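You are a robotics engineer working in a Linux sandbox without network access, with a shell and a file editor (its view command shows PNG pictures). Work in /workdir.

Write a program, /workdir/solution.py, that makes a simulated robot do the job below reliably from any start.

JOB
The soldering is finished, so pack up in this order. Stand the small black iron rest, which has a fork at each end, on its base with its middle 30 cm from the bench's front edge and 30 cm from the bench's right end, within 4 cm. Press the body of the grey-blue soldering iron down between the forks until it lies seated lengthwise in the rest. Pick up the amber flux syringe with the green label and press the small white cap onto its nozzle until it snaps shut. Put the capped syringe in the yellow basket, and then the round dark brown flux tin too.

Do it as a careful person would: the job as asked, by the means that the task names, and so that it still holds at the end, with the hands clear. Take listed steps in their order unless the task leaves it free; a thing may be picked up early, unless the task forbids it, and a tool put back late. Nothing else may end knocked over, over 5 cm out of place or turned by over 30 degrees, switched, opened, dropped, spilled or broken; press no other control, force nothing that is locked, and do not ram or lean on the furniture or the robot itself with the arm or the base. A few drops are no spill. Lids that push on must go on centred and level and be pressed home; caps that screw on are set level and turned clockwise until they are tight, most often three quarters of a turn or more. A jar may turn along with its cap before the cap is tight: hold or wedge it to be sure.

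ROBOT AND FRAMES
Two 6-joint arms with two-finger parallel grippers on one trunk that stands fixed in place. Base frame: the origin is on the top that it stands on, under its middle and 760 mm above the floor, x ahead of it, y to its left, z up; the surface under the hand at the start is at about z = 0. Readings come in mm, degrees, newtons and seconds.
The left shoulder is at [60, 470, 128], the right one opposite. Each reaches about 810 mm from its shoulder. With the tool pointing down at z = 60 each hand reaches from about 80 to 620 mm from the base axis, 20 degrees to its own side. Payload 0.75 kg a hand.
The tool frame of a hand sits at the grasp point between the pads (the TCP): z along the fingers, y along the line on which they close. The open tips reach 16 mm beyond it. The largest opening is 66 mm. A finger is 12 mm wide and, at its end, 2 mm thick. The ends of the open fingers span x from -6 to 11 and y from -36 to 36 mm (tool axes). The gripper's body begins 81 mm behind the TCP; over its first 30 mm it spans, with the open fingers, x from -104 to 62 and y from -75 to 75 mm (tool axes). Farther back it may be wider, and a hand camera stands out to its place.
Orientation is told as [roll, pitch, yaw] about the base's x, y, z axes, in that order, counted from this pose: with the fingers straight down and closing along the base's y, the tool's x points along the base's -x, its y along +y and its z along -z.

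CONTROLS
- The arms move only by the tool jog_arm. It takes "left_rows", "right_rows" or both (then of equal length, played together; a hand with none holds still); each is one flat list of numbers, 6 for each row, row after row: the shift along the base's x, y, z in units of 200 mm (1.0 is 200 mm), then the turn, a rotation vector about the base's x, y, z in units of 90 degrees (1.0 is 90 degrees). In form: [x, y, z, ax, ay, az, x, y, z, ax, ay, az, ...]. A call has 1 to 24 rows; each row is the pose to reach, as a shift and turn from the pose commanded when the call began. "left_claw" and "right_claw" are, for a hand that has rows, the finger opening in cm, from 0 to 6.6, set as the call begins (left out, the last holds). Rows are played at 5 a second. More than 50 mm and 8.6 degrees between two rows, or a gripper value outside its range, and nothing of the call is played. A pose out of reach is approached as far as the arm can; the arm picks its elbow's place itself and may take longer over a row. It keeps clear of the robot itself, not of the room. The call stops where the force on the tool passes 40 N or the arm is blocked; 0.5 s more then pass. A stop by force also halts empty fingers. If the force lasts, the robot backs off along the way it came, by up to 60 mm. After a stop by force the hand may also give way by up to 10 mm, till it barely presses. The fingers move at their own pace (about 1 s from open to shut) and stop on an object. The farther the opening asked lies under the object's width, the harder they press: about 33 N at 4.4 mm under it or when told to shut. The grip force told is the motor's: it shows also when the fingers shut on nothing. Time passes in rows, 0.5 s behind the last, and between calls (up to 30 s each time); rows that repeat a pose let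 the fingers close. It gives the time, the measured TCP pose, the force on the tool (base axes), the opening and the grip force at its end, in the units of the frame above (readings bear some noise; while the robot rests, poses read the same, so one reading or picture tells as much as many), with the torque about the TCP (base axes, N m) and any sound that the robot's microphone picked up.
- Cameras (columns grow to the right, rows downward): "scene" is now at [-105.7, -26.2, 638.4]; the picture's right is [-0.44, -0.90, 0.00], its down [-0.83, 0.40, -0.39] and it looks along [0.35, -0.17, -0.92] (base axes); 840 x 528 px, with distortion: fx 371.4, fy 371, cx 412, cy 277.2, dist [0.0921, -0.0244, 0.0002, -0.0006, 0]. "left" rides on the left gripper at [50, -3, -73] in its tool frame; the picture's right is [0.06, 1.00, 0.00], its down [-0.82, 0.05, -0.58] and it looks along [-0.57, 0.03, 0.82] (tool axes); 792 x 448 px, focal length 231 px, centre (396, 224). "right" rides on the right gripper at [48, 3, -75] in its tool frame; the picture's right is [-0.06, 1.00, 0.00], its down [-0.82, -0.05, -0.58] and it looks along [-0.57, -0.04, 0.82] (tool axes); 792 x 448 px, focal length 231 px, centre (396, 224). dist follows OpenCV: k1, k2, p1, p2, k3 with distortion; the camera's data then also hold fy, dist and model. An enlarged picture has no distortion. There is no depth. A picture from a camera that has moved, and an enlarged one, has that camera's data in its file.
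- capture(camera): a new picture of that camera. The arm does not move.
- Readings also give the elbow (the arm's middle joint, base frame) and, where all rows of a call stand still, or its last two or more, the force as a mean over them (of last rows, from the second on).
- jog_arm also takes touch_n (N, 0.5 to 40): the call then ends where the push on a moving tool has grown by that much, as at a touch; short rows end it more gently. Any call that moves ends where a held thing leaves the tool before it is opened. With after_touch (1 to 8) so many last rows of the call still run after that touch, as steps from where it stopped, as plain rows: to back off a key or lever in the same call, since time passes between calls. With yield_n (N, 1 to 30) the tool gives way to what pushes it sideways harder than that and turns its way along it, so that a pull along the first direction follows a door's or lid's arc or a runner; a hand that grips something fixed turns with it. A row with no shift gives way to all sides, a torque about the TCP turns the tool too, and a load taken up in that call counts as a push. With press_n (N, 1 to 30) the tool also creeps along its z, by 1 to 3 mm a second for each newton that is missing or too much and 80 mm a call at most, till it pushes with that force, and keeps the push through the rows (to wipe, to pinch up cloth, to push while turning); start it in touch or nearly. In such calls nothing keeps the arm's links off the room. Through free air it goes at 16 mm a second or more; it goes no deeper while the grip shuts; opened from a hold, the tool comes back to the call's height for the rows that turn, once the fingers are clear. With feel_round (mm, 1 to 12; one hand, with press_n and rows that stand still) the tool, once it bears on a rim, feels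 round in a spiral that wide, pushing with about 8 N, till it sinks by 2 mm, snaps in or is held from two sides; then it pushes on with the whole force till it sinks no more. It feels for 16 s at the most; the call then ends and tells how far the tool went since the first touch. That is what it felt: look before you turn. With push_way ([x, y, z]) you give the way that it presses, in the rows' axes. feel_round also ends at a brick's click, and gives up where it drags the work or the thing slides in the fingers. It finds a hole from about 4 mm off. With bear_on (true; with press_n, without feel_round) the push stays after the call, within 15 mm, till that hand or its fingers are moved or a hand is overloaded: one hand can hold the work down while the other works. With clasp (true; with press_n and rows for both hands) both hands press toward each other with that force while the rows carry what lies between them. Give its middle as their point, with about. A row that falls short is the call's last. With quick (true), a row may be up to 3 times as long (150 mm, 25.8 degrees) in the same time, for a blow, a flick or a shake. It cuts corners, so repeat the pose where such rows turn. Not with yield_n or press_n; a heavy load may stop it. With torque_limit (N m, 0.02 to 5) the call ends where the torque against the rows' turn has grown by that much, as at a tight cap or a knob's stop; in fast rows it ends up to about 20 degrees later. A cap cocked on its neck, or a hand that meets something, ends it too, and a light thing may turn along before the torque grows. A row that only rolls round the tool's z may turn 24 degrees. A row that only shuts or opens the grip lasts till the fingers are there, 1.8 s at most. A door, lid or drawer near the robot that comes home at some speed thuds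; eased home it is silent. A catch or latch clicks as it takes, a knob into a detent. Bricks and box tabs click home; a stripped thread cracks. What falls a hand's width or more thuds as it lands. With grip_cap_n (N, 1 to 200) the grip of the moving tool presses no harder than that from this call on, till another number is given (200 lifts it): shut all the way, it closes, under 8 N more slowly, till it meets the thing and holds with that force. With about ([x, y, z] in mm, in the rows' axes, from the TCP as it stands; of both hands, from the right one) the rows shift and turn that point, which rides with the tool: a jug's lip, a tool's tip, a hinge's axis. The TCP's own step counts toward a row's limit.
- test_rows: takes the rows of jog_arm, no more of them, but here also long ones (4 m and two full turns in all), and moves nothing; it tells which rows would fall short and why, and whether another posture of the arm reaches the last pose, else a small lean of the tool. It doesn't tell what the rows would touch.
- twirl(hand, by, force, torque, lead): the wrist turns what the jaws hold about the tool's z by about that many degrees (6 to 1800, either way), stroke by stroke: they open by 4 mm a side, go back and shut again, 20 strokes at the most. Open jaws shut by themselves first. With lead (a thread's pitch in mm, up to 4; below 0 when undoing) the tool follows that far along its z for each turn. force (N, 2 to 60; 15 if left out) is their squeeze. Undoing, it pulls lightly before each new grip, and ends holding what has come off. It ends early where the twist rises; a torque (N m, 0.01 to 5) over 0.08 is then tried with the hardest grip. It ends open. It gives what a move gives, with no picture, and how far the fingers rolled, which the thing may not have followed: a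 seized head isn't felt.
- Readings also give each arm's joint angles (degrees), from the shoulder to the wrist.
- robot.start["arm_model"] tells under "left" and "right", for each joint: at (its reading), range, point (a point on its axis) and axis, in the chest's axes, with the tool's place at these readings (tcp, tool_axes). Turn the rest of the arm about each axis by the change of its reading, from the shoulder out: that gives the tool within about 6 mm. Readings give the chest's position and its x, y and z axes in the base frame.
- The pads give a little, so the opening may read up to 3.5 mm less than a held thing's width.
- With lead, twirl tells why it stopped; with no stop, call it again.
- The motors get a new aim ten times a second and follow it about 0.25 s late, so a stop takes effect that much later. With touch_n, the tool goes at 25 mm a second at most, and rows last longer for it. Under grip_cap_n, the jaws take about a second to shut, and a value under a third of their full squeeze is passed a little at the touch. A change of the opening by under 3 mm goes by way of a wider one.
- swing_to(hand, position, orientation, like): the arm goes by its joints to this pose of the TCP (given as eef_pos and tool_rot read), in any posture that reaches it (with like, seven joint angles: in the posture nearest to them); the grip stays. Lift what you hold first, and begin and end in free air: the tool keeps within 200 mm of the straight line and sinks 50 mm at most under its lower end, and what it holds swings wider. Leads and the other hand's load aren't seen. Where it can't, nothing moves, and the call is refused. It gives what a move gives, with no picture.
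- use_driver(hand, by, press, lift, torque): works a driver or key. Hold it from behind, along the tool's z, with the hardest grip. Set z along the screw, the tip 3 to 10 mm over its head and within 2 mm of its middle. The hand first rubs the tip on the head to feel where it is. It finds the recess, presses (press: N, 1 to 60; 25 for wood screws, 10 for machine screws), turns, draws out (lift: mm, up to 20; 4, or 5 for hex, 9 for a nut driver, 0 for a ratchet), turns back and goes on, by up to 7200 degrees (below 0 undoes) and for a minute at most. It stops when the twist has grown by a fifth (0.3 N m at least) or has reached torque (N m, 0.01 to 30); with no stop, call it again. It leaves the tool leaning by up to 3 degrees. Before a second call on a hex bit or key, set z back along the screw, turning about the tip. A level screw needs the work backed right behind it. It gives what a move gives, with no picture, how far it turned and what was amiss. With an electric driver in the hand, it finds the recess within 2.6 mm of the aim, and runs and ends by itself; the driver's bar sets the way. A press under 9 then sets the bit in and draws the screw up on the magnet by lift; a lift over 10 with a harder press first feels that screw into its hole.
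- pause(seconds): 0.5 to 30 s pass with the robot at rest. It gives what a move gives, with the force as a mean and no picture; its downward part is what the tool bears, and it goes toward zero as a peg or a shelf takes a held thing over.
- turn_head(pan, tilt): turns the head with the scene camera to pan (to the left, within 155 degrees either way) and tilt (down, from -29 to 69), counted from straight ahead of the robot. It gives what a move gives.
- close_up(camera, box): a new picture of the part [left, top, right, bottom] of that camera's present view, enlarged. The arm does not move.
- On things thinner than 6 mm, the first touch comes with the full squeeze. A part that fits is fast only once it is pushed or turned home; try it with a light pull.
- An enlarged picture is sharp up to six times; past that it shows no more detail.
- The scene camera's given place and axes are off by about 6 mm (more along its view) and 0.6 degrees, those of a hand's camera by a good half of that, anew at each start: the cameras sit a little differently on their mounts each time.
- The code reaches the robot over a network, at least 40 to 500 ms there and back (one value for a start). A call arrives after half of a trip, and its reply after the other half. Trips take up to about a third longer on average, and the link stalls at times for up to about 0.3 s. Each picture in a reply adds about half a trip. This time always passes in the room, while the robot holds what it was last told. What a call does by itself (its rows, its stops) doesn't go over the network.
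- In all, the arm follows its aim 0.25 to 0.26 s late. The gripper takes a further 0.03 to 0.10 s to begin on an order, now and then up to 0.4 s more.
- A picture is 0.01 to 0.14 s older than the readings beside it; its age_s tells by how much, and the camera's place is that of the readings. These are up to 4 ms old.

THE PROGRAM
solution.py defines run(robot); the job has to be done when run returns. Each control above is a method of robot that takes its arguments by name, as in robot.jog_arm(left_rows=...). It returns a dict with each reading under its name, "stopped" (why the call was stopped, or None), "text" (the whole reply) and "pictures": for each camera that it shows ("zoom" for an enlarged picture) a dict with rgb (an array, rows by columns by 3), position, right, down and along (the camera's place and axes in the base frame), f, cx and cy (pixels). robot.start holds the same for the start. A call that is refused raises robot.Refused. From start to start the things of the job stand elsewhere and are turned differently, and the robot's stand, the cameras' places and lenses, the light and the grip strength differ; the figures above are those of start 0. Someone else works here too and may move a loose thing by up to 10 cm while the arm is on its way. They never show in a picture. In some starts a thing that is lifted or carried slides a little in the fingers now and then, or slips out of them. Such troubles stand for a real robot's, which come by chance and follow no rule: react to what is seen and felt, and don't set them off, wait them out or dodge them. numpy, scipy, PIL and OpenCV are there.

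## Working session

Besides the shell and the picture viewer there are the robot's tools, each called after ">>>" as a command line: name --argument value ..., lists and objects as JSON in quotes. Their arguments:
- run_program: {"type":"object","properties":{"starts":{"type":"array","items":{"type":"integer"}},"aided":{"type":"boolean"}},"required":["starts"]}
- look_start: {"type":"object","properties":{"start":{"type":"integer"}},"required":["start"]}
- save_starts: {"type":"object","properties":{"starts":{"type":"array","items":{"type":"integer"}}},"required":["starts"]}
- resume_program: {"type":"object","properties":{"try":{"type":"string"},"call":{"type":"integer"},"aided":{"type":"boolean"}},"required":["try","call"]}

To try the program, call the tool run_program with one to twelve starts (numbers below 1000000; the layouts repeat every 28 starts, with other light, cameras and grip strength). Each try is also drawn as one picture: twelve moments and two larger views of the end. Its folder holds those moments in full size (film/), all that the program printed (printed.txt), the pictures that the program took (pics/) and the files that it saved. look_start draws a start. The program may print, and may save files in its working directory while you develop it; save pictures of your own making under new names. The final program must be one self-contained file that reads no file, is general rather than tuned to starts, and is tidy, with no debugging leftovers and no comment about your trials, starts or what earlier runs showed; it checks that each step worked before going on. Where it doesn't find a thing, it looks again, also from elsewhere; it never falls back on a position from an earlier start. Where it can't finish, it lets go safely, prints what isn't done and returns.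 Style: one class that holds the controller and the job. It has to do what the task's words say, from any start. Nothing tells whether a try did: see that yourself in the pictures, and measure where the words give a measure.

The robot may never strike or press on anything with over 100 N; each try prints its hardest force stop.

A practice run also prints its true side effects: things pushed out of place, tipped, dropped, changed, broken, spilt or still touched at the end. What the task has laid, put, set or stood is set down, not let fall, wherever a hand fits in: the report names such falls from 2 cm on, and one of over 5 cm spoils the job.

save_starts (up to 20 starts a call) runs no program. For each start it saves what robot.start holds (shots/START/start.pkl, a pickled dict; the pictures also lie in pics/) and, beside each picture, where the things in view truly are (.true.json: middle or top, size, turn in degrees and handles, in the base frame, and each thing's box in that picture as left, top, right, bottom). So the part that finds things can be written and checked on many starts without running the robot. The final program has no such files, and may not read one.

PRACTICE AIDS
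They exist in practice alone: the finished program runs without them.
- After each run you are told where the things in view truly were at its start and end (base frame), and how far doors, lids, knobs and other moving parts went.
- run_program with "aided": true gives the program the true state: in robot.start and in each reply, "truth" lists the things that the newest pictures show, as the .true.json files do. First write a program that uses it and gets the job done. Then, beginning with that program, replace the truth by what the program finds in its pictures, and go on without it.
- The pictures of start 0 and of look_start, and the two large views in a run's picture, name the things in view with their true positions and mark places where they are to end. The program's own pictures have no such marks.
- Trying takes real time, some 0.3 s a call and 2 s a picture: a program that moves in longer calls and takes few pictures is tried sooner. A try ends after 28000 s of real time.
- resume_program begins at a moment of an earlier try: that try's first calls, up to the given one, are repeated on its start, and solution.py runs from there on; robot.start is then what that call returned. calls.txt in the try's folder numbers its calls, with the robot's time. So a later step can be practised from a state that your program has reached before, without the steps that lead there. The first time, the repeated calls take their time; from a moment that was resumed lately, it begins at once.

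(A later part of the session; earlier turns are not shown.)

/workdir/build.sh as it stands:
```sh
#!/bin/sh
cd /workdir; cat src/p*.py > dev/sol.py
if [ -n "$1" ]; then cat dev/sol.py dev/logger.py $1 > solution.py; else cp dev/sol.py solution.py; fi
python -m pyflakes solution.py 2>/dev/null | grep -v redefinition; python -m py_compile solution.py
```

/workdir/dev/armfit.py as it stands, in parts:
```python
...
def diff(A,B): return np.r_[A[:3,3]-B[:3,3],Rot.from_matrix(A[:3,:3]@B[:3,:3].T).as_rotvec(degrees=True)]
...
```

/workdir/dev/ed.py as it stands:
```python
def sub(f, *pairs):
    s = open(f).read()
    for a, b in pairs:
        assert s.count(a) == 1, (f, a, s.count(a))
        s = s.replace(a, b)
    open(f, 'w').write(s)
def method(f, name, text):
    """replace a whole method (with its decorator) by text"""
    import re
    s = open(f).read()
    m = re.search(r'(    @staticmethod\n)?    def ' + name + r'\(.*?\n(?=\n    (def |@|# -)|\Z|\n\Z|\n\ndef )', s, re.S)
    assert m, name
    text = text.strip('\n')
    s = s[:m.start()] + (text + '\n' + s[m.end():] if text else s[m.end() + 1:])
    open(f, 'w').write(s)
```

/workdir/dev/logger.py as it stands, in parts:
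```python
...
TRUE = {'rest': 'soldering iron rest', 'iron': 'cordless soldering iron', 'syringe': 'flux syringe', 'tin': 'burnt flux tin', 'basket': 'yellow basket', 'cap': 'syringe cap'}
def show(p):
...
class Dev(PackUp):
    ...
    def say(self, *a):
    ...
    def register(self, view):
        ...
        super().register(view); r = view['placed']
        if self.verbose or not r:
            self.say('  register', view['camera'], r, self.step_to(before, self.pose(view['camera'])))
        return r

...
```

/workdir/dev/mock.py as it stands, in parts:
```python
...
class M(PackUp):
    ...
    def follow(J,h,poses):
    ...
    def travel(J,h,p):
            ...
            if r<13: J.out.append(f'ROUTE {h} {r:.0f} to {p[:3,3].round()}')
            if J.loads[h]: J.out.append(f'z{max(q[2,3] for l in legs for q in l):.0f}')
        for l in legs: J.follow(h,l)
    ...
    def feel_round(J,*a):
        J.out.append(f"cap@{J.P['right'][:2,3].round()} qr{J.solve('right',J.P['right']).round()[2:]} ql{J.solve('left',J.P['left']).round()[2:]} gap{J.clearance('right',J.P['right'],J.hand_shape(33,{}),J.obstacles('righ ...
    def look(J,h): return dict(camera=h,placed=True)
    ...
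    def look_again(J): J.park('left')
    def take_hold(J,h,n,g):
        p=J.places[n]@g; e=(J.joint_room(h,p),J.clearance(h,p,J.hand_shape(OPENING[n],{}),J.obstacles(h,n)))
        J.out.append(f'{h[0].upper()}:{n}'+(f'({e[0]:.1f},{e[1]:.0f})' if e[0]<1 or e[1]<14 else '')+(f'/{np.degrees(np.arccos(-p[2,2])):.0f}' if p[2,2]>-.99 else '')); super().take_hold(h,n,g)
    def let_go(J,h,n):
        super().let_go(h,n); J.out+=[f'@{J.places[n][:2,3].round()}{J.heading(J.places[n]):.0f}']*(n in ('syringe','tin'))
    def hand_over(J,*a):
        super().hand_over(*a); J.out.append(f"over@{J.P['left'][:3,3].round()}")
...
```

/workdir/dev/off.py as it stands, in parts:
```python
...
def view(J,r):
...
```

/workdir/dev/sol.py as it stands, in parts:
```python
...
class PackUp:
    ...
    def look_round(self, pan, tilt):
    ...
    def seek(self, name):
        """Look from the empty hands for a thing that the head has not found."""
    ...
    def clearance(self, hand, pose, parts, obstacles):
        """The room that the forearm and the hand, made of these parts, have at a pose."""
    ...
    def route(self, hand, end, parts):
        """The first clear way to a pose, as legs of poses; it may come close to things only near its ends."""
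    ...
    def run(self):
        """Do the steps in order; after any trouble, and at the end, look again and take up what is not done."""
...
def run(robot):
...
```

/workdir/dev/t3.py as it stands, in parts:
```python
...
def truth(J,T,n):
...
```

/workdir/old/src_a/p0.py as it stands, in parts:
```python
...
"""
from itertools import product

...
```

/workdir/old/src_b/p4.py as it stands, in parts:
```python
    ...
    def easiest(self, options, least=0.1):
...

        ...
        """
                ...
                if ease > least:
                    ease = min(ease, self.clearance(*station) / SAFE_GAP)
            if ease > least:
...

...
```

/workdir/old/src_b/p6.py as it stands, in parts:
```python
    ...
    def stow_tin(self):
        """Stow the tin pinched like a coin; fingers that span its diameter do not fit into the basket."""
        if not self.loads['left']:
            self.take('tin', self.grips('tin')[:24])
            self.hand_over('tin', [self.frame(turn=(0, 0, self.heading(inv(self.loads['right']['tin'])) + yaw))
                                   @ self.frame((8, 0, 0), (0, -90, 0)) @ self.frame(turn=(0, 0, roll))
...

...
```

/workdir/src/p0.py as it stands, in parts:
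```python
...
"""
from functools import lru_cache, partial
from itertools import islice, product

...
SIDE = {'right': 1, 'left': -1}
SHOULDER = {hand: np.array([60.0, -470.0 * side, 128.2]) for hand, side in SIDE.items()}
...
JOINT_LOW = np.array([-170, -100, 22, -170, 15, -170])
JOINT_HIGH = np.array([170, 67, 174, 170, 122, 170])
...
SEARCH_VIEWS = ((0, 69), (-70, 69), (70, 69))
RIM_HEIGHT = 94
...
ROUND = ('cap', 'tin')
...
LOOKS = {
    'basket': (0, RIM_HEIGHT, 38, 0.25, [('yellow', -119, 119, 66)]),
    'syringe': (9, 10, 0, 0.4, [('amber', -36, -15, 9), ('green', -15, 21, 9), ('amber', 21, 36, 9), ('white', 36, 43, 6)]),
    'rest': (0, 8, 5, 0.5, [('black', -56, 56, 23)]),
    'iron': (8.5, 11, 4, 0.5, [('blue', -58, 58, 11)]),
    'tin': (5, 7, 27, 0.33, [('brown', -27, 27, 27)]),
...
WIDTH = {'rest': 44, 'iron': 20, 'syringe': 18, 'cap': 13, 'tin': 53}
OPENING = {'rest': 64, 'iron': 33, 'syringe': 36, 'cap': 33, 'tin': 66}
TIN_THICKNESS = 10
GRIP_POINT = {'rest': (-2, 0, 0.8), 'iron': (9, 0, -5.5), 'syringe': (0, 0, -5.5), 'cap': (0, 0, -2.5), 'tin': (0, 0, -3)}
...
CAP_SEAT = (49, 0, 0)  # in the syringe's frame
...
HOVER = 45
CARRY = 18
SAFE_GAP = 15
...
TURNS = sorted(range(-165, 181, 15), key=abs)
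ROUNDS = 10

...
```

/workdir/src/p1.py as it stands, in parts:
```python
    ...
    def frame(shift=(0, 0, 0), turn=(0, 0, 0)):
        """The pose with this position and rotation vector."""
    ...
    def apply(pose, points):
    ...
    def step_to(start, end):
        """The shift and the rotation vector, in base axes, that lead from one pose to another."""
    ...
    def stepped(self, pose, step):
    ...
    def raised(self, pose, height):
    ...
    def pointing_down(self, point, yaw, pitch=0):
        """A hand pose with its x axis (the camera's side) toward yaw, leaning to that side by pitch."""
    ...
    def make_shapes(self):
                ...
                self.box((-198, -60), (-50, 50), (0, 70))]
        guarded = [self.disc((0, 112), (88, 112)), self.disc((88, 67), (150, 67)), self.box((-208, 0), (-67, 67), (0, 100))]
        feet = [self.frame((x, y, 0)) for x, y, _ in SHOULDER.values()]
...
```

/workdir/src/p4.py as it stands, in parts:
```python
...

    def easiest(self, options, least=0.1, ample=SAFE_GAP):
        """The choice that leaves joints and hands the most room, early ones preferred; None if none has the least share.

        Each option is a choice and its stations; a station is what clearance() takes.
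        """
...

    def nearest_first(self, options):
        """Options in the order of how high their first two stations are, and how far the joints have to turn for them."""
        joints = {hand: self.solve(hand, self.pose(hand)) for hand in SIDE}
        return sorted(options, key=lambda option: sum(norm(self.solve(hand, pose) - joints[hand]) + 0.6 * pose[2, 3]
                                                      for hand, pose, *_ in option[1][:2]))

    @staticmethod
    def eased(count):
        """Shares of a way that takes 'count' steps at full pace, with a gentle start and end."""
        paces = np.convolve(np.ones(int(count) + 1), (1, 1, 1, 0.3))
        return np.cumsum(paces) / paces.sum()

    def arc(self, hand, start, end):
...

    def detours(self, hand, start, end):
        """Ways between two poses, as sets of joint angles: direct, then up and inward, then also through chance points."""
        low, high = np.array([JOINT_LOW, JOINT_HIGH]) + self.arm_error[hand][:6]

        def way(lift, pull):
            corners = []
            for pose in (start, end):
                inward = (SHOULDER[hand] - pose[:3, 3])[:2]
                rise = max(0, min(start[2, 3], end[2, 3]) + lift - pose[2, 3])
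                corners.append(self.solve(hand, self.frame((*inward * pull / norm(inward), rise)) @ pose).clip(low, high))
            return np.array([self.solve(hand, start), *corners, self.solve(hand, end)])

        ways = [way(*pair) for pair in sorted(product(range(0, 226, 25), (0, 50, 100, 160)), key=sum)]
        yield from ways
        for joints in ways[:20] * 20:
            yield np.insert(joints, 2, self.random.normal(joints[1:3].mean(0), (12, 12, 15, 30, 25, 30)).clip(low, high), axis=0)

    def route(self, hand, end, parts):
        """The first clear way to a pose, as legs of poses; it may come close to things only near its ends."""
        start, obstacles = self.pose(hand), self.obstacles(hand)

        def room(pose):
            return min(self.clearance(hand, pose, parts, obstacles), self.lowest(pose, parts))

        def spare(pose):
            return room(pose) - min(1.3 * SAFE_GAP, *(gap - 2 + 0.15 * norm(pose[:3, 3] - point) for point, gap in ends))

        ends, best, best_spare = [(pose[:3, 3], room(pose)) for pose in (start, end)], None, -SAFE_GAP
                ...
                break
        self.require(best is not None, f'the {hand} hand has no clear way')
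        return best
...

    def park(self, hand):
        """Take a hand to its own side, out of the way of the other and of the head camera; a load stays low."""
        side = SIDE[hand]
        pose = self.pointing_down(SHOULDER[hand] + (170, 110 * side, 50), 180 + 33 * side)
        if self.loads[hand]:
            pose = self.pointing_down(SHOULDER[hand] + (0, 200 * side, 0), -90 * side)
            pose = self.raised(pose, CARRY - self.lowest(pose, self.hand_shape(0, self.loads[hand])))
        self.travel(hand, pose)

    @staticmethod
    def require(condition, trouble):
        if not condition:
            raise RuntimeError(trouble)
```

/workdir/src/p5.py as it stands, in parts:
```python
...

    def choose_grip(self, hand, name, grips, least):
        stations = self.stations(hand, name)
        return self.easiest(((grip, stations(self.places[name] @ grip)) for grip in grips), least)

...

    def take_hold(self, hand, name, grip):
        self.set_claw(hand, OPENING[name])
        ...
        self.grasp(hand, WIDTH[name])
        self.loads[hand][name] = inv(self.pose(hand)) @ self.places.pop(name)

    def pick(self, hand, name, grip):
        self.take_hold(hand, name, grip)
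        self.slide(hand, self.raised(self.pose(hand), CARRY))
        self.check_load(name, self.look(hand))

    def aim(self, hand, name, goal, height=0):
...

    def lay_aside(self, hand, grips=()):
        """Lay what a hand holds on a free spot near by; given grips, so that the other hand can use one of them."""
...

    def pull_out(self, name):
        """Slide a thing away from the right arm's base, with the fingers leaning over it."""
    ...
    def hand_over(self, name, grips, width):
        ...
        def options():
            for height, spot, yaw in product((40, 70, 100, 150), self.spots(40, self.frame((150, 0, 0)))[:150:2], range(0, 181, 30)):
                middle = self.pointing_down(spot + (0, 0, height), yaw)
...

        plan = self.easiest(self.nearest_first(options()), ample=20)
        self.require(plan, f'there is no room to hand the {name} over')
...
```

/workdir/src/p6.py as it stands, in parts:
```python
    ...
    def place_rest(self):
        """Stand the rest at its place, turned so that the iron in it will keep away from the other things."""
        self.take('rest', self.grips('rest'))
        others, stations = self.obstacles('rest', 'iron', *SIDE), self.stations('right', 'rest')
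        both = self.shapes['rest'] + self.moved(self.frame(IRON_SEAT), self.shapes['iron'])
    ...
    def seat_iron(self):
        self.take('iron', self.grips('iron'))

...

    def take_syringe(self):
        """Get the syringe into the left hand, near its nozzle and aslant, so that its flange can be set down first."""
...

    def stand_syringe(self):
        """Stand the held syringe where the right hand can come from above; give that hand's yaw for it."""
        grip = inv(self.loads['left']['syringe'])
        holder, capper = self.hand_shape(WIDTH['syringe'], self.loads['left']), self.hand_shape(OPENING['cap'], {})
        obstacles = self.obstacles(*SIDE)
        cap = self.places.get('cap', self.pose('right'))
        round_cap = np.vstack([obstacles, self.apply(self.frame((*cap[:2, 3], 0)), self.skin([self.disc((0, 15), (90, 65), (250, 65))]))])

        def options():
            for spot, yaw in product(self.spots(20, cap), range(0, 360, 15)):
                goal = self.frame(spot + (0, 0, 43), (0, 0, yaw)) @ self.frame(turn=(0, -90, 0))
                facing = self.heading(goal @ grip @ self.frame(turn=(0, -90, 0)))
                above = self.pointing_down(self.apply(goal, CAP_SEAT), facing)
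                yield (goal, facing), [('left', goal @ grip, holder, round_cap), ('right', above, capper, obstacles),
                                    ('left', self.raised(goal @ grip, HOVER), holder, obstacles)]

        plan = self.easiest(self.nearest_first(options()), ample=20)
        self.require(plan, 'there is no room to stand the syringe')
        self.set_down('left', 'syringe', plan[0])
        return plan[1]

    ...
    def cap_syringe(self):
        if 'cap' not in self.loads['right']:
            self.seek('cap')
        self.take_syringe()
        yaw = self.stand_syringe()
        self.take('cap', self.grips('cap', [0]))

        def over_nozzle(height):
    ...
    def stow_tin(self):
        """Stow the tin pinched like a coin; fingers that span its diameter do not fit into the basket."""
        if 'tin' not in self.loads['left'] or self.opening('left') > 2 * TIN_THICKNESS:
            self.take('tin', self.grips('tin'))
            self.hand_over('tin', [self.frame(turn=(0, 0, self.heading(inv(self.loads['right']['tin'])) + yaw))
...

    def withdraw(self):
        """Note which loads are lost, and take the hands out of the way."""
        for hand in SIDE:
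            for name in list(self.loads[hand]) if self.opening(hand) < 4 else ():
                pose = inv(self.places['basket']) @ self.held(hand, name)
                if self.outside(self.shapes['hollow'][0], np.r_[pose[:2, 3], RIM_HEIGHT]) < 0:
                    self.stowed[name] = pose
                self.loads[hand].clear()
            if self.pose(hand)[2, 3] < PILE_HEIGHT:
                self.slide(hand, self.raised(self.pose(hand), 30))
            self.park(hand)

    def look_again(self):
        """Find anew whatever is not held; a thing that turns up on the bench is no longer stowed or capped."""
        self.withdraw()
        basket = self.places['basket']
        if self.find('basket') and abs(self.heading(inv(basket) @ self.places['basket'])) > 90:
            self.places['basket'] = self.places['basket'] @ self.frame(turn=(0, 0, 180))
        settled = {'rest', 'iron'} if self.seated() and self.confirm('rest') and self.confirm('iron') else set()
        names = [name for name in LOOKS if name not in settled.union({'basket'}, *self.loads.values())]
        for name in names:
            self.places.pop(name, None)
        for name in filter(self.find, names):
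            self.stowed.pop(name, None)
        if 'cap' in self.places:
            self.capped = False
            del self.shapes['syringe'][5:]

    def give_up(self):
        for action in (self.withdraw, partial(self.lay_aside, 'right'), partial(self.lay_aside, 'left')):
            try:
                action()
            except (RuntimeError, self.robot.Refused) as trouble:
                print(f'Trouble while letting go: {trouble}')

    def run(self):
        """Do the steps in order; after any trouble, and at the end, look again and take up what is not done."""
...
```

```bash
cd /workdir
cat > dev/x.py <<'E'
from ed import *
method('src/p5.py','grips','''
    def grips(self, name, pitches=(0, 15, -15), leans=(0,), shifts=(0,)):
        """Hand poses in a thing's own frame that take it off the bench; they pitch about the line on which they close."""
        grips = []
        for lean, pitch, shift, yaw in product(leans, pitches, shifts, range(0, 360, 15 if name in ROUND else 180)):
            grip = self.pointing_down(np.add(GRIP_POINT[name], (shift, 0, 0)), yaw, pitch) @ self.frame(turn=(lean, 0, 0))
            dip = grip[2, 3] - self.lowest(grip, self.fingers(OPENING[name]))
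            grips.append(self.raised(grip, max(0, dip - 1.8)))
        return grips
''')
method('src/p5.py','lay_aside','''
    def lay_aside(self, hand, taker='right', grips=()):
        """Lay what a hand holds on a free spot near by, where the taker can use one of the grips, if any are given."""
        for name in list(self.loads[hand]):
            own, takers = self.stations(hand, name, self.loads[hand]), self.stations(taker, name, {}, hand)
            heading = self.heading(self.pointing_down((0, 0, 0), self.heading(self.pose(hand))) @ self.loads[hand][name])
            goals = (self.frame(spot + (0, 0, LOOKS[name][0]), (0, 0, heading + turn))
                     for spot in self.spots(50, self.pose(hand)) for turn in TURNS[:13])
            goal = self.easiest((goal, own(self.aim(hand, name, goal)) + further)
                                for goal in goals for further in [takers(goal @ grip) for grip in grips] or [[]])
            self.require(goal is not None, f'there is no room to lay the {name} down')
            self.set_down(hand, name, goal)
            self.let_go(hand, name)
            self.park(hand)
''')
method('src/p5.py','pull_out','')
method('src/p5.py','stations','''
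    def stations(self, hand, name, loads, *skip):
        """A function that gives the stations of a hand that comes down to a pose to take or leave a thing."""
        obstacles, parts = self.obstacles(hand, name, *skip), self.hand_shape(OPENING[name], loads)
        return lambda pose: [(hand, self.raised(pose, height), parts, obstacles) for height in (0, HOVER)]
''')
method('src/p5.py','take','''
    def take(self, hand, name, grips):
        grip = self.choose_grip(hand, name, grips, 0.1)
        self.require(grip is not None, f'there is no way to take the {name}')
        self.pick(hand, name, grip)

    def make_handy(self, taker, name, grips, least=0.6):
        """Find a thing; if the taker has too little room for the grips, move the thing by any hand and any grip."""
        self.seek(name)
        if self.choose_grip(taker, name, grips, least) is None:
            slender = name in ('iron', 'syringe')
            choices = self.grips(name, (0, 15, -15, 30, -30), *(LEANS, (0, -20, 20)) * slender)
            for hand in (hand for hand in SIDE if not self.loads[hand]):
                grip = self.choose_grip(hand, name, choices, 0.55)
                if grip is not None:
                    self.pick(hand, name, grip)
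                    self.lay_aside(hand, taker, [grip for grip in grips if np.isclose(grip[2, 2], grips[0][2, 2])])
                    return
''')
method('src/p5.py','pick','')
sub('src/p5.py',("stations = self.stations(hand, name)\n","stations = self.stations(hand, name, {})\n"),("def take_hold(","def pick("),
 ("self.places.pop(name)\n","self.places.pop(name)\n        self.slide(hand, self.raised(self.pose(hand), CARRY))\n        self.check_load(name, self.look(hand))\n"))
sub('src/p0.py',("CARRY = 18","CARRY = 22"),("ROUNDS = 10","LEANS = (0, 12, -12, 18, -18, 24, -24)\nROUNDS = 10"))
method('src/p4.py','park','''
    def park(self, hand):
        """Take a hand out of the way of the other and of the head camera; a load stays low over the bare bench."""
        pose = self.pointing_down(SHOULDER[hand] + (170, 110 * SIDE[hand], 50), 180 + 33 * SIDE[hand])
        if self.loads[hand]:
            parts, obstacles = self.hand_shape(self.opening(hand), self.loads[hand]), self.obstacles(hand)
            spots = sorted(self.spots(25, self.pose(hand)), key=lambda spot: -min(norm(spot - SHOULDER[hand] * (1, -1, 0)), 830))
            height = CARRY - self.lowest(self.pointing_down((0, 0, 0), 0), parts)
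            poses = (self.pointing_down(spot + (0, 0, height), 120 * SIDE[hand] + turn) for spot in spots for turn in TURNS[:13])
            pose = self.easiest((pose, [(hand, pose, parts, obstacles)]) for pose in poses)
            self.require(pose is not None, f'there is no room for the {hand} hand to wait')
        self.travel(hand, pose)
''')
sub('src/p4.py',("        self.require(best is not None, f'the {hand} hand has no clear way')","        if best is None:\n            self.barred.append(end)\n        self.require(best is not None, f'the {hand} hand has no clear way')"))
sub('src/p6.py',("        self.take('rest', self.grips('rest'))","        self.take('right', 'rest', self.grips('rest'))"),("self.stations('right', 'rest')","self.stations('right', 'rest', {})"),
 ("self.take('iron'","self.take('right', 'iron'"),("self.take('tin'","self.take('right', 'tin'"),
 ("""        if 'cap' not in self.loads['right']:
            self.seek('cap')
        self.take_syringe()
        yaw = self.stand_syringe()
        self.take('cap', self.grips('cap', [0]))
""","""        self.make_handy('left', 'syringe', self.syringe_grips())
        self.take('right', 'cap', self.grips('cap', [0]))
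        self.park('right')
        self.take('left', 'syringe', self.syringe_grips())
        yaw = self.stand_syringe()
"""),
 ("        self.take_syringe()\n        self.stow('syringe')","        if not self.loads['left']:\n            self.take('left', 'syringe', self.syringe_grips())\n        self.stow('syringe')"),
 ("if 'tin' not in self.loads['left'] or self.opening('left') > 2 * TIN_THICKNESS:","if not self.loads['left']:"))
sub('src/p5.py',("    def take(self, hand, name, grips):\n","    def take(self, hand, name, grips):\n        self.make_handy(hand, name, grips)\n"),
 ("    def choose_grip(self, hand, name, grips, least):\n        stations = self.stations(hand, name, {})","    def choose_grip(self, hand, name, grips, least):\n        stations = self.stations(hand, name, {}, *(each for each in SIDE if not self.loads[each]))"),
 ("    def pick(self, hand, name, grip):\n","    def pick(self, hand, name, grip):\n        for other in SIDE:\n            if other != hand and not self.loads[other]:\n                self.park(other)\n"))
sub('src/p4.py',("f'there is no room for the {hand} hand to wait')\n        self.travel(hand, pose)","f'there is no room for the {hand} hand to wait')\n        if norm(self.step_to(self.pose(hand), pose)) > SAFE_GAP:\n            self.travel(hand, pose)"))
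method('src/p6.py','take_syringe','''
    def syringe_grips(self):
        """The left hand takes the syringe near its nozzle and aslant, so that its flange can be set down first."""
        return [self.pointing_down((22, 0, -4.5), 0, 30)]
''')
method('src/p6.py','stand_syringe','''
    def stand_syringe(self):
        """Stand the held syringe where the right hand can come from above; give that hand's yaw for it."""
        holder, capper = self.hand_shape(WIDTH['syringe'], self.loads['left']), self.hand_shape(OPENING['cap'], {})
        round_holder, round_capper = self.obstacles('left'), self.obstacles(*SIDE)

        def options():
            for spot, yaw in product(self.spots(25, self.pose('left')), TURNS):
                goal = self.frame(spot + (0, 0, 43), (0, 0, yaw)) @ self.frame(turn=(0, -90, 0))
                holding = self.aim('left', 'syringe', goal)
                facing = self.heading(holding @ self.frame(turn=(0, -90, 0)))
                above = self.pointing_down(self.apply(goal, CAP_SEAT), facing)
                yield (goal, facing), [('left', holding, holder, round_holder), ('left', self.raised(holding, CARRY), holder, round_holder),
                                       ('right', above, capper, round_capper)]

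        plan = self.easiest(self.nearest_first(options()))
        self.require(plan, 'there is no room to stand the syringe')
        self.set_down('left', 'syringe', plan[0])
        return plan[1]
''')
method('src/p6.py','withdraw','''
    def withdraw(self):
        """Note which loads are lost, lay down the others but for a pinched tin, and take the hands out of the way."""
        for hand in SIDE:
            for name in list(self.loads[hand]) if self.opening(hand) < 4 else ():
                pose = inv(self.places['basket']) @ self.held(hand, name)
                if self.outside(self.shapes['hollow'][0], np.r_[pose[:2, 3], RIM_HEIGHT]) < 0:
                    self.stowed[name] = pose
                self.loads[hand].clear()
            if hand in self.retreat:
                self.back_off(hand, self.retreat[hand])
        for hand in sorted(SIDE, key=lambda hand: len(self.loads[hand])):
            if 'tin' not in self.loads[hand] or self.opening(hand) > 2 * TIN_THICKNESS:
                self.lay_aside(hand)
            self.park(hand)
''')
method('src/p6.py','give_up','''
    def give_up(self):
        for action in (self.withdraw, self.withdraw):
            try:
                action()
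            except (RuntimeError, self.robot.Refused) as trouble:
                print(f'Trouble while letting go: {trouble}')
''')
sub('dev/mock.py',("def take_hold(J,h,n,g)","def pick(J,h,n,g)"),("super().take_hold(h,n,g)","super().pick(h,n,g)"),("J.obstacles(h,n)))","J.obstacles(*SIDE,n)))"),
 ("            if J.loads[h]: J.out.append(f'z{max(q[2,3] for l in legs for q in l):.0f}')","            if J.loads[h]: J.out.append(f'z{max(J.lowest(q,parts) for l in legs for q in l):.0f}')"),
 ("    def hand_over(J,*a):","    def park(J,h):\n        super().park(h); J.out+=[f'wait{J.P[h][:2,3].round()}']*len(J.loads[h])\n    def hand_over(J,*a):"),
 (" qr{J.solve('right',J.P['right']).round()[2:]}",""))
E
python dev/x.py; ./build.sh; OMP_NUM_THREADS=1 python dev/mock.py 0 2 5 11 14 20 4 17
```

```text
0 [0 0] 24s R:rest z28 R:iron z49 R:cap z69 wait[ 190 -370] L:syringe/30 z122 z191 cap@[ 40 -95] ql[64 61 81 69] gap7 z165 R:tin(1.7,8) ROUTE right 7 to [115 -20 24] z22 @[115 -20]-42 R:tin z96 over@[209 -91 51] z170
2 [  0 -50] 20s R:rest z24 R:iron/35 z22 R:iron/15 z47 R:cap z63 wait[ 190 -370] L:syringe(0.9,27)/30 z97 z181 cap@[ 15 -170] ql[56 65 66 82] gap7 z165 R:tin z72 over@[ 209 -141 51] z170
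5 [-100 -100] 60s R:rest z25 R:iron/18 z22 R:iron z121 R:syringe z24 @[ -10 -195]69 R:cap z53 wait[ 190 -370] L:syringe(1.1,13)/30 z121 z163 cap@[-110 -170] ql[61 68 53 85] gap7 z215 R:tin z80 over@[ -54 -141 111] z155
11 [-100    0] 66s R:rest z25 R:iron ROUTE right 10 to [ 138 -210 50] z47 R:syringe z22 @[ 15 -195]69 R:cap(0.9,18) z57 wait[-110 -345] L:syringe/30 z146 z116 cap@[ 190 -195] ql[ 67 -71 40 -88] gap7 z145 L:tin/15 z197 @[ 40 -120]-60 R:tin z46 over@[ 21 -116 51] z144
14 [  0 -50] 47s R:rest z25 R:iron/32 ROUTE right 2 to [ 51 -245 29] z47 R:iron z48 R:cap z63 wait[ 190 -370] L:syringe(0.9,30)/30 z273 z165 cap@[ -10 -120] ql[59 62 77 74] gap7 z165 R:tin(1.4,7) ROUTE right 12 to [100 39 47] ROUTE right 8 to [ 215 -145 40] z97 over@[ 209 -141 51] z170
20 [-50 -50] 24s R:rest z27 R:iron/19 ROUTE right 2 to [ -63 -288 28] z23 R:iron z47 R:cap z33 wait[ 215 -520] L:syringe(0.9,27)/30 z186 JOINT left 0.00 JOINT left 0.01 z154 cap@[ -10 -195] ql[66 70 46 86] gap7 z165 R:tin z50 over@[ 19 -139 81] z150
4 [0 0] 50s R:rest z22 R:iron ROUTE right 0 to [ 235 -212 50] z47 R:cap z69 wait[ 190 -370] L:syringe/30 z122 z191 cap@[ 40 -95] ql[64 61 81 69] gap7 z165 L:tin/15 z130 @[ 90 -70]73 R:tin z71 over@[ 21 -116 51] z144
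17 [-100 -100] 63s R:rest z30 R:iron/15 ROUTE right 10 to [ 145 -308 50] z47 R:syringe z24 @[ -10 -195]69 R:cap z53 wait[ 190 -370] L:syringe(1.1,13)/30 ROUTE left 12 to [-114 -172 87] z121 z163 cap@[-110 -170] ql[61 68 53 85] gap7 z215 R:tin FAIL the right hand has no clear way
```

```bash
cd /workdir && cat > dev/x.py <<'E'
from ed import *
sub('src/p4.py',('''        ways = [way(*pair) for pair in sorted(product(range(0, 226, 25), (0, 50, 100, 160)), key=sum)]
        yield from ways
        for joints in ways[:20] * 20:
            yield np.insert(joints, 2, self.random.normal(joints[1:3].mean(0), (12, 12, 15, 30, 25, 30)).clip(low, high), axis=0)
''','''        for lift in range(0, 226, 25):
            ways = [way(lift, pull) for pull in (0, 50, 100, 160)]
            yield from ways
            for joints in ways[:2] * (30 if lift > 25 else 0):
                middle = self.links(hand, self.random.uniform(joints[1:3].min(0), joints[1:3].max(0)))[1]
                middle = self.stepped(middle, self.random.normal(0, (35, 35, 10, 10, 10, 15)))
                yield np.insert(joints, 2, self.solve(hand, middle).clip(low, high), axis=0)
'''),("direct, then up and inward, then also through chance points","ever higher, and each also inward and through chance points"))
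sub('src/p1.py',("guarded = [self.disc((0, 112), (88, 112)), self.disc((88, 67), (150, 67)), self.box((-208, 0), (-67, 67), (0, 100))]","guarded = [self.disc((0, 115), (90, 115)), self.disc((90, 70), (150, 70)), self.box((-210, 0), (-70, 70), (0, 103))]"))
sub('src/p5.py',("pitches=(0, 15, -15), leans","pitches=(0, 7, -7, 15, -15), leans"),("grips, least=0.6)","grips)"),("grips, least) is None","grips, 0.4) is None"),("choices, 0.55)","choices, 0.3)"),
("""            slender = name in ('iron', 'syringe')
            choices = self.grips(name, (0, 15, -15, 30, -30), *(LEANS, (0, -20, 20)) * slender)
""","""            if name in ('iron', 'syringe'):
                choices = self.grips(name, leans=LEANS, shifts=(0, -20, 20))
            else:
                choices = self.grips(name, pitches=(0, 7, -7, 15, -15, 30, -30))
"""))
E
python dev/x.py; ./build.sh; OMP_NUM_THREADS=1 python dev/mock.py 0 2 5 11 14 20 4 17
```

```text
0 [0 0] 22s R:rest z28 R:iron z49 R:cap z68 wait[ 190 -370] L:syringe/30 z72 z115 cap@[ 40 -95] ql[64 61 81 69] gap6 z183 R:tin(1.6,11) ROUTE right 11 to [ 15 -120 40] z47 over@[ 22 -116 51] z165
2 [  0 -50] 25s R:rest z24 R:iron(2.6,11)/25 z22 R:iron z48 R:cap z62 wait[ 190 -370] L:syringe(0.9,27)/30 z72 z115 cap@[ 15 -170] ql[56 65 66 82] gap6 z191 R:tin z72 over@[ 209 -141 51] z172
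5 [-100 -100] 30s R:rest z25 R:iron/19 z73 R:iron z47 R:syringe z24 @[ -10 -195]69 R:cap z49 wait[-110 -345] L:syringe(1.1,13)/30 z71 z115 cap@[-110 -170] ql[61 68 53 85] gap6 ROUTE left 11 to [ 90 65 183] z199 R:tin z80 over@[ -54 -141 111] z185
11 [-100    0] 97s R:rest z25 R:iron ROUTE right 8 to [ 138 -210 50] z47 R:syringe z22 @[ 15 -195]69 R:cap(0.9,18) z57 wait[-110 -345] L:syringe/30 z84 z115 cap@[ 190 -195] ql[ 67 -71 40 -88] gap6 z434 L:tin/15 z197 @[ 40 -120]-60 R:tin z50 over@[ 21 -116 81] z144
14 [  0 -50] 29s R:rest z25 R:iron(2.8,13)/28 ROUTE right 13 to [ 120 -337 54] ROUTE right 5 to [ 50 -275 31] z22 R:iron z48 R:cap z62 wait[ 190 -370] L:syringe(0.9,30)/30 z72 z254 cap@[ -10 -120] ql[59 62 77 74] gap6 ROUTE left 10 to [190 115 183] z273 JOINT left 0.17 R:tin(1.4,7) ROUTE right 12 to [100 39 47] ROUTE right 7 to [ 215 -145 40] z72 over@[ 209 -141 51] z202 JOINT left -0.00 JOINT left 0.06
20 [-50 -50] 22s R:rest z27 R:iron/19 ROUTE right -1 to [ -63 -288 28] z23 R:iron z47 R:cap z33 wait[ 215 -520] L:syringe(0.9,27)/30 z72 z168 cap@[ -10 -195] ql[66 70 46 86] gap6 ROUTE left 11 to [140 115 183] z307 R:tin z50 over@[ 19 -139 81] z216
4 [0 0] 20s R:rest z22 R:iron ROUTE right 0 to [ 235 -212 50] z47 R:cap z68 wait[ 190 -370] L:syringe/30 z72 z115 cap@[ 40 -95] ql[64 61 81 69] gap6 z183 R:tin(0.8,7) z47 over@[ 36 211 51] z144
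17 [-100 -100] 68s R:rest z30 R:iron ROUTE right 7 to [ 145 -308 50] z47 R:syringe z24 @[ -10 -195]69 R:cap z53 wait[ 190 -370] L:syringe(1.1,13)/30 ROUTE left 8 to [-114 -172 87] z71 JOINT left 0.09 JOINT left 0.11 z225 cap@[-110 -170] ql[61 68 53 85] gap7 ROUTE left 9 to [ 90 65 183] z164 JOINT left 0.15 R:tin ROUTE right 11 to [-35 205 70] z250 JOINT left 0.00 JOINT left 0.11 over@[-39 211 81] z144
```

```bash
cd /workdir && cat > dev/x.py <<'E'
from ed import *
method('src/p4.py','detours','''
    def detours(self, hand, start, end):
        """Ways between two poses, as sets of joint angles: lifted, drawn inward or through chance points; short and low first."""
        low, high = np.array([JOINT_LOW + 3, JOINT_HIGH - 3]) + self.arm_error[hand][:6]

        def way(lift, pull):
            corners = []
            for pose in (start, end):
                inward = (SHOULDER[hand] - pose[:3, 3])[:2]
                rise = max(0, min(start[2, 3], end[2, 3]) + lift - pose[2, 3])
                corners.append(self.solve(hand, self.frame((*inward * pull / norm(inward), rise)) @ pose).clip(low, high))
            return np.array([self.solve(hand, start), *corners, self.solve(hand, end)])

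        def bent(joints):
            middle = self.links(hand, self.random.uniform(joints[1:3].min(0), joints[1:3].max(0)))[1]
            middle = self.stepped(middle, self.random.normal(0, (35, 35, 15, 10, 10, 15)))
            return np.insert(joints, 2, self.solve(hand, middle).clip(low, high), axis=0)

        def effort(joints):
            joints = np.linspace(joints[:-1], joints[1:], 4, axis=1).reshape(-1, 6)
            tips = np.array([self.links(hand, angles)[1][:3, 3] for angles in joints])
            return norm(np.diff(np.hstack([tips, joints]), axis=0), axis=1).sum() + 3 * tips[:, 2].max()

        ways = [way(lift, pull) for lift, pull in product(range(0, 251, 25), (0, 50, 100, 160))]
        yield from ways[:12:4]
        yield from sorted(ways + [bent(joints) for joints in ways[4:32] * 18], key=effort)
''')
sub('src/p5.py',("self.easiest(self.nearest_first(options()), ample=20)","self.easiest(self.nearest_first(options()))"),("range(0, 181, 30)","range(0, 181, 20)"))
sub('src/p4.py',("least=0.1, ample=SAFE_GAP","least=0.1"),("/ ample","/ SAFE_GAP"))
E
python dev/x.py; ./build.sh; OMP_NUM_THREADS=1 python dev/mock.py 0 5 11 14 20 4 17 26 | sed -E 's/R:rest.*R:cap//'
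```

```text
0 [0 0] 33s  z68 wait[ 190 -370] L:syringe/30 z72 z115 cap@[ 40 -95] ql[64 61 81 69] gap6 z139 R:tin(1.6,11) ROUTE right 12 to [215 -70 40] z47 over@[209 -68 52] z159 JOINT left 0.08 JOINT left 0.14
5 [-100 -100] 42s  z49 wait[-110 -345] L:syringe(1.1,13)/30 z46 JOINT left 0.08 JOINT left 0.10 z115 cap@[-110 -170] ql[61 68 53 85] gap7 ROUTE left 8 to [ 90 65 183] z162 JOINT left 0.08 JOINT left 0.13 R:tin z50 over@[ -55 -165 81] z144
11 [-100    0] 148s (0.9,18) z57 wait[-110 -345] L:syringe/30 z96 z122 cap@[ 190 -195] ql[ 67 -71 40 -88] gap6 z155 L:tin/15 z172 @[ 40 -120]-60 R:tin z46 over@[ 22 -118 51] z146
14 [  0 -50] 47s  z62 wait[ 190 -370] L:syringe(0.9,30)/30 z72 JOINT left 0.12 JOINT left 0.14 z129 cap@[ -10 -120] ql[59 62 77 74] gap6 ROUTE left 4 to [190 115 183] z140 R:tin(1.4,7) ROUTE right 12 to [100 39 47] ROUTE right 10 to [140 180 100] z80 over@[144 186 111] z144
20 [-50 -50] 39s  z33 wait[ 215 -520] L:syringe(0.9,27)/30 z72 z115 cap@[ -10 -195] ql[66 70 46 86] gap6 z143 R:tin z72 over@[ 210 -165 51] z144
4 [0 0] 30s  z68 wait[ 190 -370] L:syringe/30 z72 z115 cap@[ 40 -95] ql[64 61 81 69] gap6 z139 R:tin(0.8,7) z47 over@[ 36 211 51] z144
17 [-100 -100] 98s  z53 wait[ 190 -370] L:syringe(1.1,13)/30 ROUTE left 11 to [-114 -172 87] z47 z115 cap@[-110 -170] ql[61 68 53 85] gap6 ROUTE left 8 to [ 90 65 183] z164 R:tin z272 over@[ 66 212 111] z145
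26 [-50 -50] 38s  z59 wait[ 215 -520] L:syringe(0.9,27)/30 z72 z115 cap@[ -35 -170] ql[60 66 61 83] gap6 z148 JOINT left 0.08 JOINT left 0.13 R:tin z47 over@[ -5 -165 51] z144
```

```bash
cd /workdir && cat > dev/t24.py <<'E'
from mock import *
class N(M):
    def travel(J,h,p):
        st=J.P[h]; parts=J.hand_shape(J.opening(h),J.loads[h]); legs=J.route(h,p,parts); ob=J.obstacles(h)
        if legs:
            c=[round(J.clearance(h,q,parts,ob)) for l in legs for q in l]
            if min(c)<min(c[0],c[-1],15)-2: print(J.o,h,show(st),show(p),c)
        for l in legs: J.follow(h,l)
    def easiest(J,options,least=0.1):
        if isinstance(options,list) and len(options[0][1])==4:
            R=[]
            for i,(ch,st) in enumerate(options):
                j=min(J.joint_room(h,p) for h,p,*_ in st)
                if j>0.5 and st[0][1][1,3]<0:
                    c=[]
                    for s in st:
                        c.append(round(J.clearance(*s)))
                        if c[-1]<8: break
                    else: R.append((i,st[0][1][:3,3].round(),round(j,2),c))
            print(J.o,show(J.places['iron']),len(options)); [print(r) for r in R[:8]]
        return super().easiest(options,least)
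def go(s): N(s).run()
Pool(2).map(go,[14,17])
E
OMP_NUM_THREADS=1 python dev/t24.py
```

```text
[-100 -100    0] left [-113.9 -172.2   64. ] rpy[ 180.  -60. -150.] [ 90.  65. 183.] rpy[180. -15. 180.] [12, 13, 12, 12, 11, 11, 8, 11, 11, 14, 20, 26, 29, 30, 24, 24, 29, 30, 30, 30, 30, 30, 27, 22, 18, 21, 30, 30, 30]
[-100 -100    0] [ 136.9 -310.9   24.5] rpy[ 0.  0. 18.] 12000
(94, array([ -55., -190.,   51.]), np.float64(0.81), [27, 30, 8, 30])
(275, array([ -78., -118.,   81.]), np.float64(1.1), [13, 30, 14, 30])
(326, array([ -55., -140.,   81.]), np.float64(1.36), [10, 30, 10, 30])
(361, array([ -53., -143.,   81.]), np.float64(0.74), [13, 30, 13, 30])
(437, array([ -55., -165.,   81.]), np.float64(1.08), [18, 30, 18, 30])
(525, array([-78., -95.,  81.]), np.float64(0.5), [17, 19, 17, 19])
(607, array([ -55., -190.,   81.]), np.float64(0.74), [29, 30, 29, 30])
(872, array([ -56., -189.,   81.]), np.float64(1.21), [13, 19, 17, 19])
[  0 -50   0] left [ -14.3 -121.2   64. ] rpy[ 180.  -60. -165.] [190. 115. 183.] rpy[180. -15. 180.] [18, 13, 4, 13, 30, 30, 25, 24, 24, 23, 21, 21, 30, 30, 30, 30, 30, 25, 23, 30, 30, 30, 30, 30, 30, 30, 30, 30]
[  0 -50   0] [ 258.3 -264.8   24.5] rpy[   0.    0. -164.] 12000
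(353, array([ 208., -143.,   51.]), np.float64(0.83), [30, 30, 19, 30])
(392, array([ 210., -140.,   51.]), np.float64(1.41), [8, 14, 20, 30])
(438, array([ 260., -165.,   51.]), np.float64(1.07), [14, 23, 16, 30])
(466, array([ 235., -165.,   51.]), np.float64(1.11), [15, 26, 15, 30])
(517, array([ 210., -165.,   51.]), np.float64(1.14), [27, 25, 27, 30])
(586, array([ 185., -165.,   51.]), np.float64(1.15), [30, 12, 22, 30])
(629, array([ 285., -190.,   51.]), np.float64(0.65), [27, 15, 27, 30])
(642, array([ 260., -190.,   51.]), np.float64(0.72), [28, 15, 28, 30])
```

```bash
cd /workdir && cat > dev/x.py <<'E'
from ed import *
sub('src/p4.py',('''            middle = self.links(hand, self.random.uniform(joints[1:3].min(0), joints[1:3].max(0)))[1]
            middle = self.stepped(middle, self.random.normal(0, (35, 35, 15, 10, 10, 15)))
            return np.insert(joints, 2, self.solve(hand, middle).clip(low, high), axis=0)
''','''            joints = np.insert(joints, 2, self.random.uniform(joints[1:3].min(0), joints[1:3].max(0)), axis=0)
            for corner, size in zip(joints[1:4], self.random.uniform((0, 0.7, 0), 1)):
                pose = self.stepped(self.links(hand, corner)[1], size * self.random.normal(0, (35, 35, 15, 10, 10, 15)))
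                corner[:] = self.solve(hand, pose).clip(low, high)
            return joints
'''))
method('src/p4.py','nearest_first','''
    def nearest_first(self, options):
        """Options in the order of how high their first two stations are, and how far joints and loads have to move."""
        poses = {hand: self.pose(hand) for hand in SIDE}
        joints = {hand: self.solve(hand, poses[hand]) for hand in SIDE}

        def effort(hand, pose, *_):
            carried = len(self.loads[hand]) * norm(pose[:3, 3] - poses[hand][:3, 3])
            return norm(self.solve(hand, pose) - joints[hand]) + pose[2, 3] + 0.5 * carried

        return sorted(options, key=lambda option: sum(effort(*station) for station in option[1][:2]))
''')
E
python dev/x.py; ./build.sh; (OMP_NUM_THREADS=1 timeout 570 python dev/mock.py 5 11 14 17 13 21 23 24 26 8 | sed -E 's/R:rest.*R:cap//; s/JOINT (left|right) [0-9.-]+ ?//g')
```

```text
5 [-100 -100] 51s  z49 wait[-110 -345] L:syringe(1.1,13)/30 z87 z115 cap@[-110 -170] ql[61 68 53 85] gap6 z162 R:tin z50 over@[ -55 -165 81] z144
11 [-100    0] 128s (0.9,18) z57 wait[-110 -345] L:syringe/30 z96 z115 cap@[ 15 -145] ql[67 67 64 77] gap6 z140 L:tin/15 z151 @[ 40 -120]-60 R:tin z46 over@[ 22 -118 51] z146
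14 [  0 -50] 38s  z62 wait[ 190 -370] L:syringe(0.9,30)/30 z57 z115 cap@[ 65 -220] ql[65 70 37 91] gap6 z139 R:tin(1.4,7) ROUTE right 12 to [100 39 47] ROUTE right 8 to [115 130 100] z80 over@[119 136 111] z144
17 [-100 -100] 42s  z53 wait[ 190 -370] L:syringe(1.1,13)/30 ROUTE left 12 to [-114 -172 87] z70 z115 cap@[-110 -170] ql[61 68 53 85] gap6 z162 R:tin z50 over@[ -55 -165 81] z144
13 [0 0] 33s  z68 wait[ 190 -370] L:syringe/30 z91 z115 cap@[ 90 -145] ql[57 64 72 78] gap6 ROUTE left 7 to [190 165 183] z175 R:tin(0.9,11) ROUTE right 9 to [56 81 47] ROUTE right 10 to [ 15 155 40] z66 over@[ 9 160 51] z144
21 [0 0] 32s  z68 wait[ 190 -370] L:syringe/30 z91 z115 cap@[ 90 -145] ql[57 64 72 78] gap6 ROUTE left 7 to [190 165 183] z175 R:tin(0.8,10) z97 over@[ 12 161 82] z144
23 [  0 -50] 32s  z62 wait[ 190 -370] L:syringe(0.9,30)/30 z73 z116 cap@[ 65 -220] ql[65 70 37 91] gap6 z160 R:tin z47 over@[ 22 -118 51] z144
24 [  0 -50] 24s  z62 wait[ 190 -370] L:syringe(0.9,27)/30 z57 z115 cap@[ 65 -220] ql[65 70 37 91] gap6 z139 R:tin z47 over@[ 22 -118 51] z144
26 [-50 -50] 26s  z59 wait[ 215 -520] L:syringe(0.9,27)/30 z91 z117 cap@[ 15 -220] ql[68 72 32 92] gap6 z142 R:tin z47 over@[ -5 -165 51] z144
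8 [  0 -50] 34s  z62 wait[ 190 -370] L:syringe(0.9,30)/30 z72 z115 cap@[ 40 -220] ql[67 71 34 92] gap7 z149 R:tin z72 over@[ 160 -166 52] z145
```

```bash
cd /workdir && cat > dev/x.py <<'E'
from ed import *
sub('src/p4.py',("""        yield from sorted(ways + [bent(joints) for joints in ways[4:32] * 18], key=effort)
""","""        for count in (10, 20, 40):
            yield from sorted(ways + [bent(joints) for joints in ways[4:32] * count], key=effort)
"""))
method('src/p3.py','confirm','''
    def confirm(self, name, pose):
        """Say if the head camera sees a thing at about this pose, and note its place."""
        pose, quality = self.measure(name, pose, [self.enlarge(self.look_round(*SEARCH_VIEWS[0]), name, pose)], 3)
        if quality > 0.45:
            self.places[name] = pose
        return quality > 0.45
''')
method('src/p6.py','look_again','''
    def look_again(self):
        """Find anew whatever is not held; a thing that turns up on the bench is no longer stowed or capped."""
        self.withdraw()
        basket = self.places['basket']
        if self.find('basket') and abs(self.heading(inv(basket) @ self.places['basket'])) > 90:
            self.places['basket'] = self.places['basket'] @ self.frame(turn=(0, 0, 180))
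        known = {'basket'}.union(*self.loads.values())
        if self.seated() and all(self.confirm(name, self.places[name]) for name in ('rest', 'iron')):
            known |= {'rest', 'iron'}
        names = [name for name in LOOKS if name not in known]
        for name in names:
            self.places.pop(name, None)
        for name in filter(self.find, names):
            self.stowed.pop(name, None)
        if 'cap' in self.places:
            self.capped = False
            del self.shapes['syringe'][5:]
''')
method('src/p6.py','give_up','''
    def give_up(self):
        """Lay down whatever is still held, and take the hands away."""
        try:
            self.withdraw()
            for hand, name in [(hand, name) for hand in SIDE for name in self.loads[hand]]:
                self.slide(hand, self.raised(self.pose(hand), -CARRY), 4)
                self.let_go(hand, name)
        except (RuntimeError, self.robot.Refused) as trouble:
            print(f'Trouble while letting go: {trouble}')
''')
sub('src/p0.py',("import lru_cache, partial","import lru_cache"),("import islice, product","import product"))
method('dev/logger.py','fit','''
    fits = ()

    def fit(self, parts, pose, views, spread, screens):
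        r = super().fit(parts, pose, views, spread, screens)
        self.fits += (round(r[1], 2),)
        if len(views) == 2 and parts is self.shapes['cap']:
            self.tell('cap', 'over nozzle', pose, r[0])
        return r

    def tell(self, name, what, before, after):
        t = self.truth.get(TRUE.get(name), {})
        mid = after is not None and self.apply(after, {'iron': (29.8, 0, 0), 'rest': (0, 0, 14), 'basket': (0, 0, 47)}.get(name, (0, 0, 0)))
        self.say('  fit', what, name, 'q', self.fits if len(self.fits) < 4 else (self.fits[0], max(self.fits), max(self.fits[-2:])), *(('at', after[:3, 3].round()) if after is not None else ()),
                 *(('moved', self.step_to(before, after)) if before is not None and after is not None else ()), *(('err', mid - t['centre'], 'tilt', t['tilt']) if t and after is not None else ()))
        self.fits = ()

    def remeasure(self, name, view):
        self.fits, before = (), self.places[name]
        try:
            super().remeasure(name, view)
        finally:
            self.tell(name, 'place', before, self.places[name])

    def measure_load(self, name, view):
        self.fits, before = (), self.held(view['camera'], name)
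        r = super().measure_load(name, view)
        self.tell(name, 'load', before, self.held(view['camera'], name))
        return r

    def spot(self, name, view):
        self.fits = ()
        r = super().spot(name, view)
        if r or self.fits:
            self.tell(name, f'spot {r}', None, self.places.get(name))
        return r

    def confirm(self, name, pose):
        self.fits = ()
        r = super().confirm(name, pose)
        self.tell(name, f'confirm {r}', pose, self.places.get(name))
        return r
''')
sub('dev/logger.py',("        if self.verbose or not r:\n            self.say('  register'","        if not r or norm(self.step_to(before, self.pose(view['camera']))[:3]) > 3:\n            self.say('  register'"))
E
python dev/x.py; ./build.sh dev/full.py
OMP_NUM_THREADS=1 timeout 500 python dev/mock.py 13 2 | sed -E 's/JOINT (left|right) [0-9.-]+ ?//g'
```

```text
13 [0 0] 70s R:rest z28 R:iron z49 R:cap z68 wait[ 190 -370] L:syringe/30 z121 z119 cap@[ 90 -145] ql[57 64 72 78] gap7 z134 R:tin(0.9,11) ROUTE right 9 to [56 81 47] ROUTE right 10 to [ 15 155 40] z57 over@[ 9 160 51] z144
2 [  0 -50] 25s R:rest z24 R:iron(2.6,11)/25 z22 R:iron z48 R:cap z62 wait[ 190 -370] L:syringe(0.9,27)/30 z57 z115 cap@[ 65 -220] ql[65 70 37 91] gap7 ROUTE left 10 to [190 115 183] z134 R:tin z47 over@[ 22 -118 51] z144
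```

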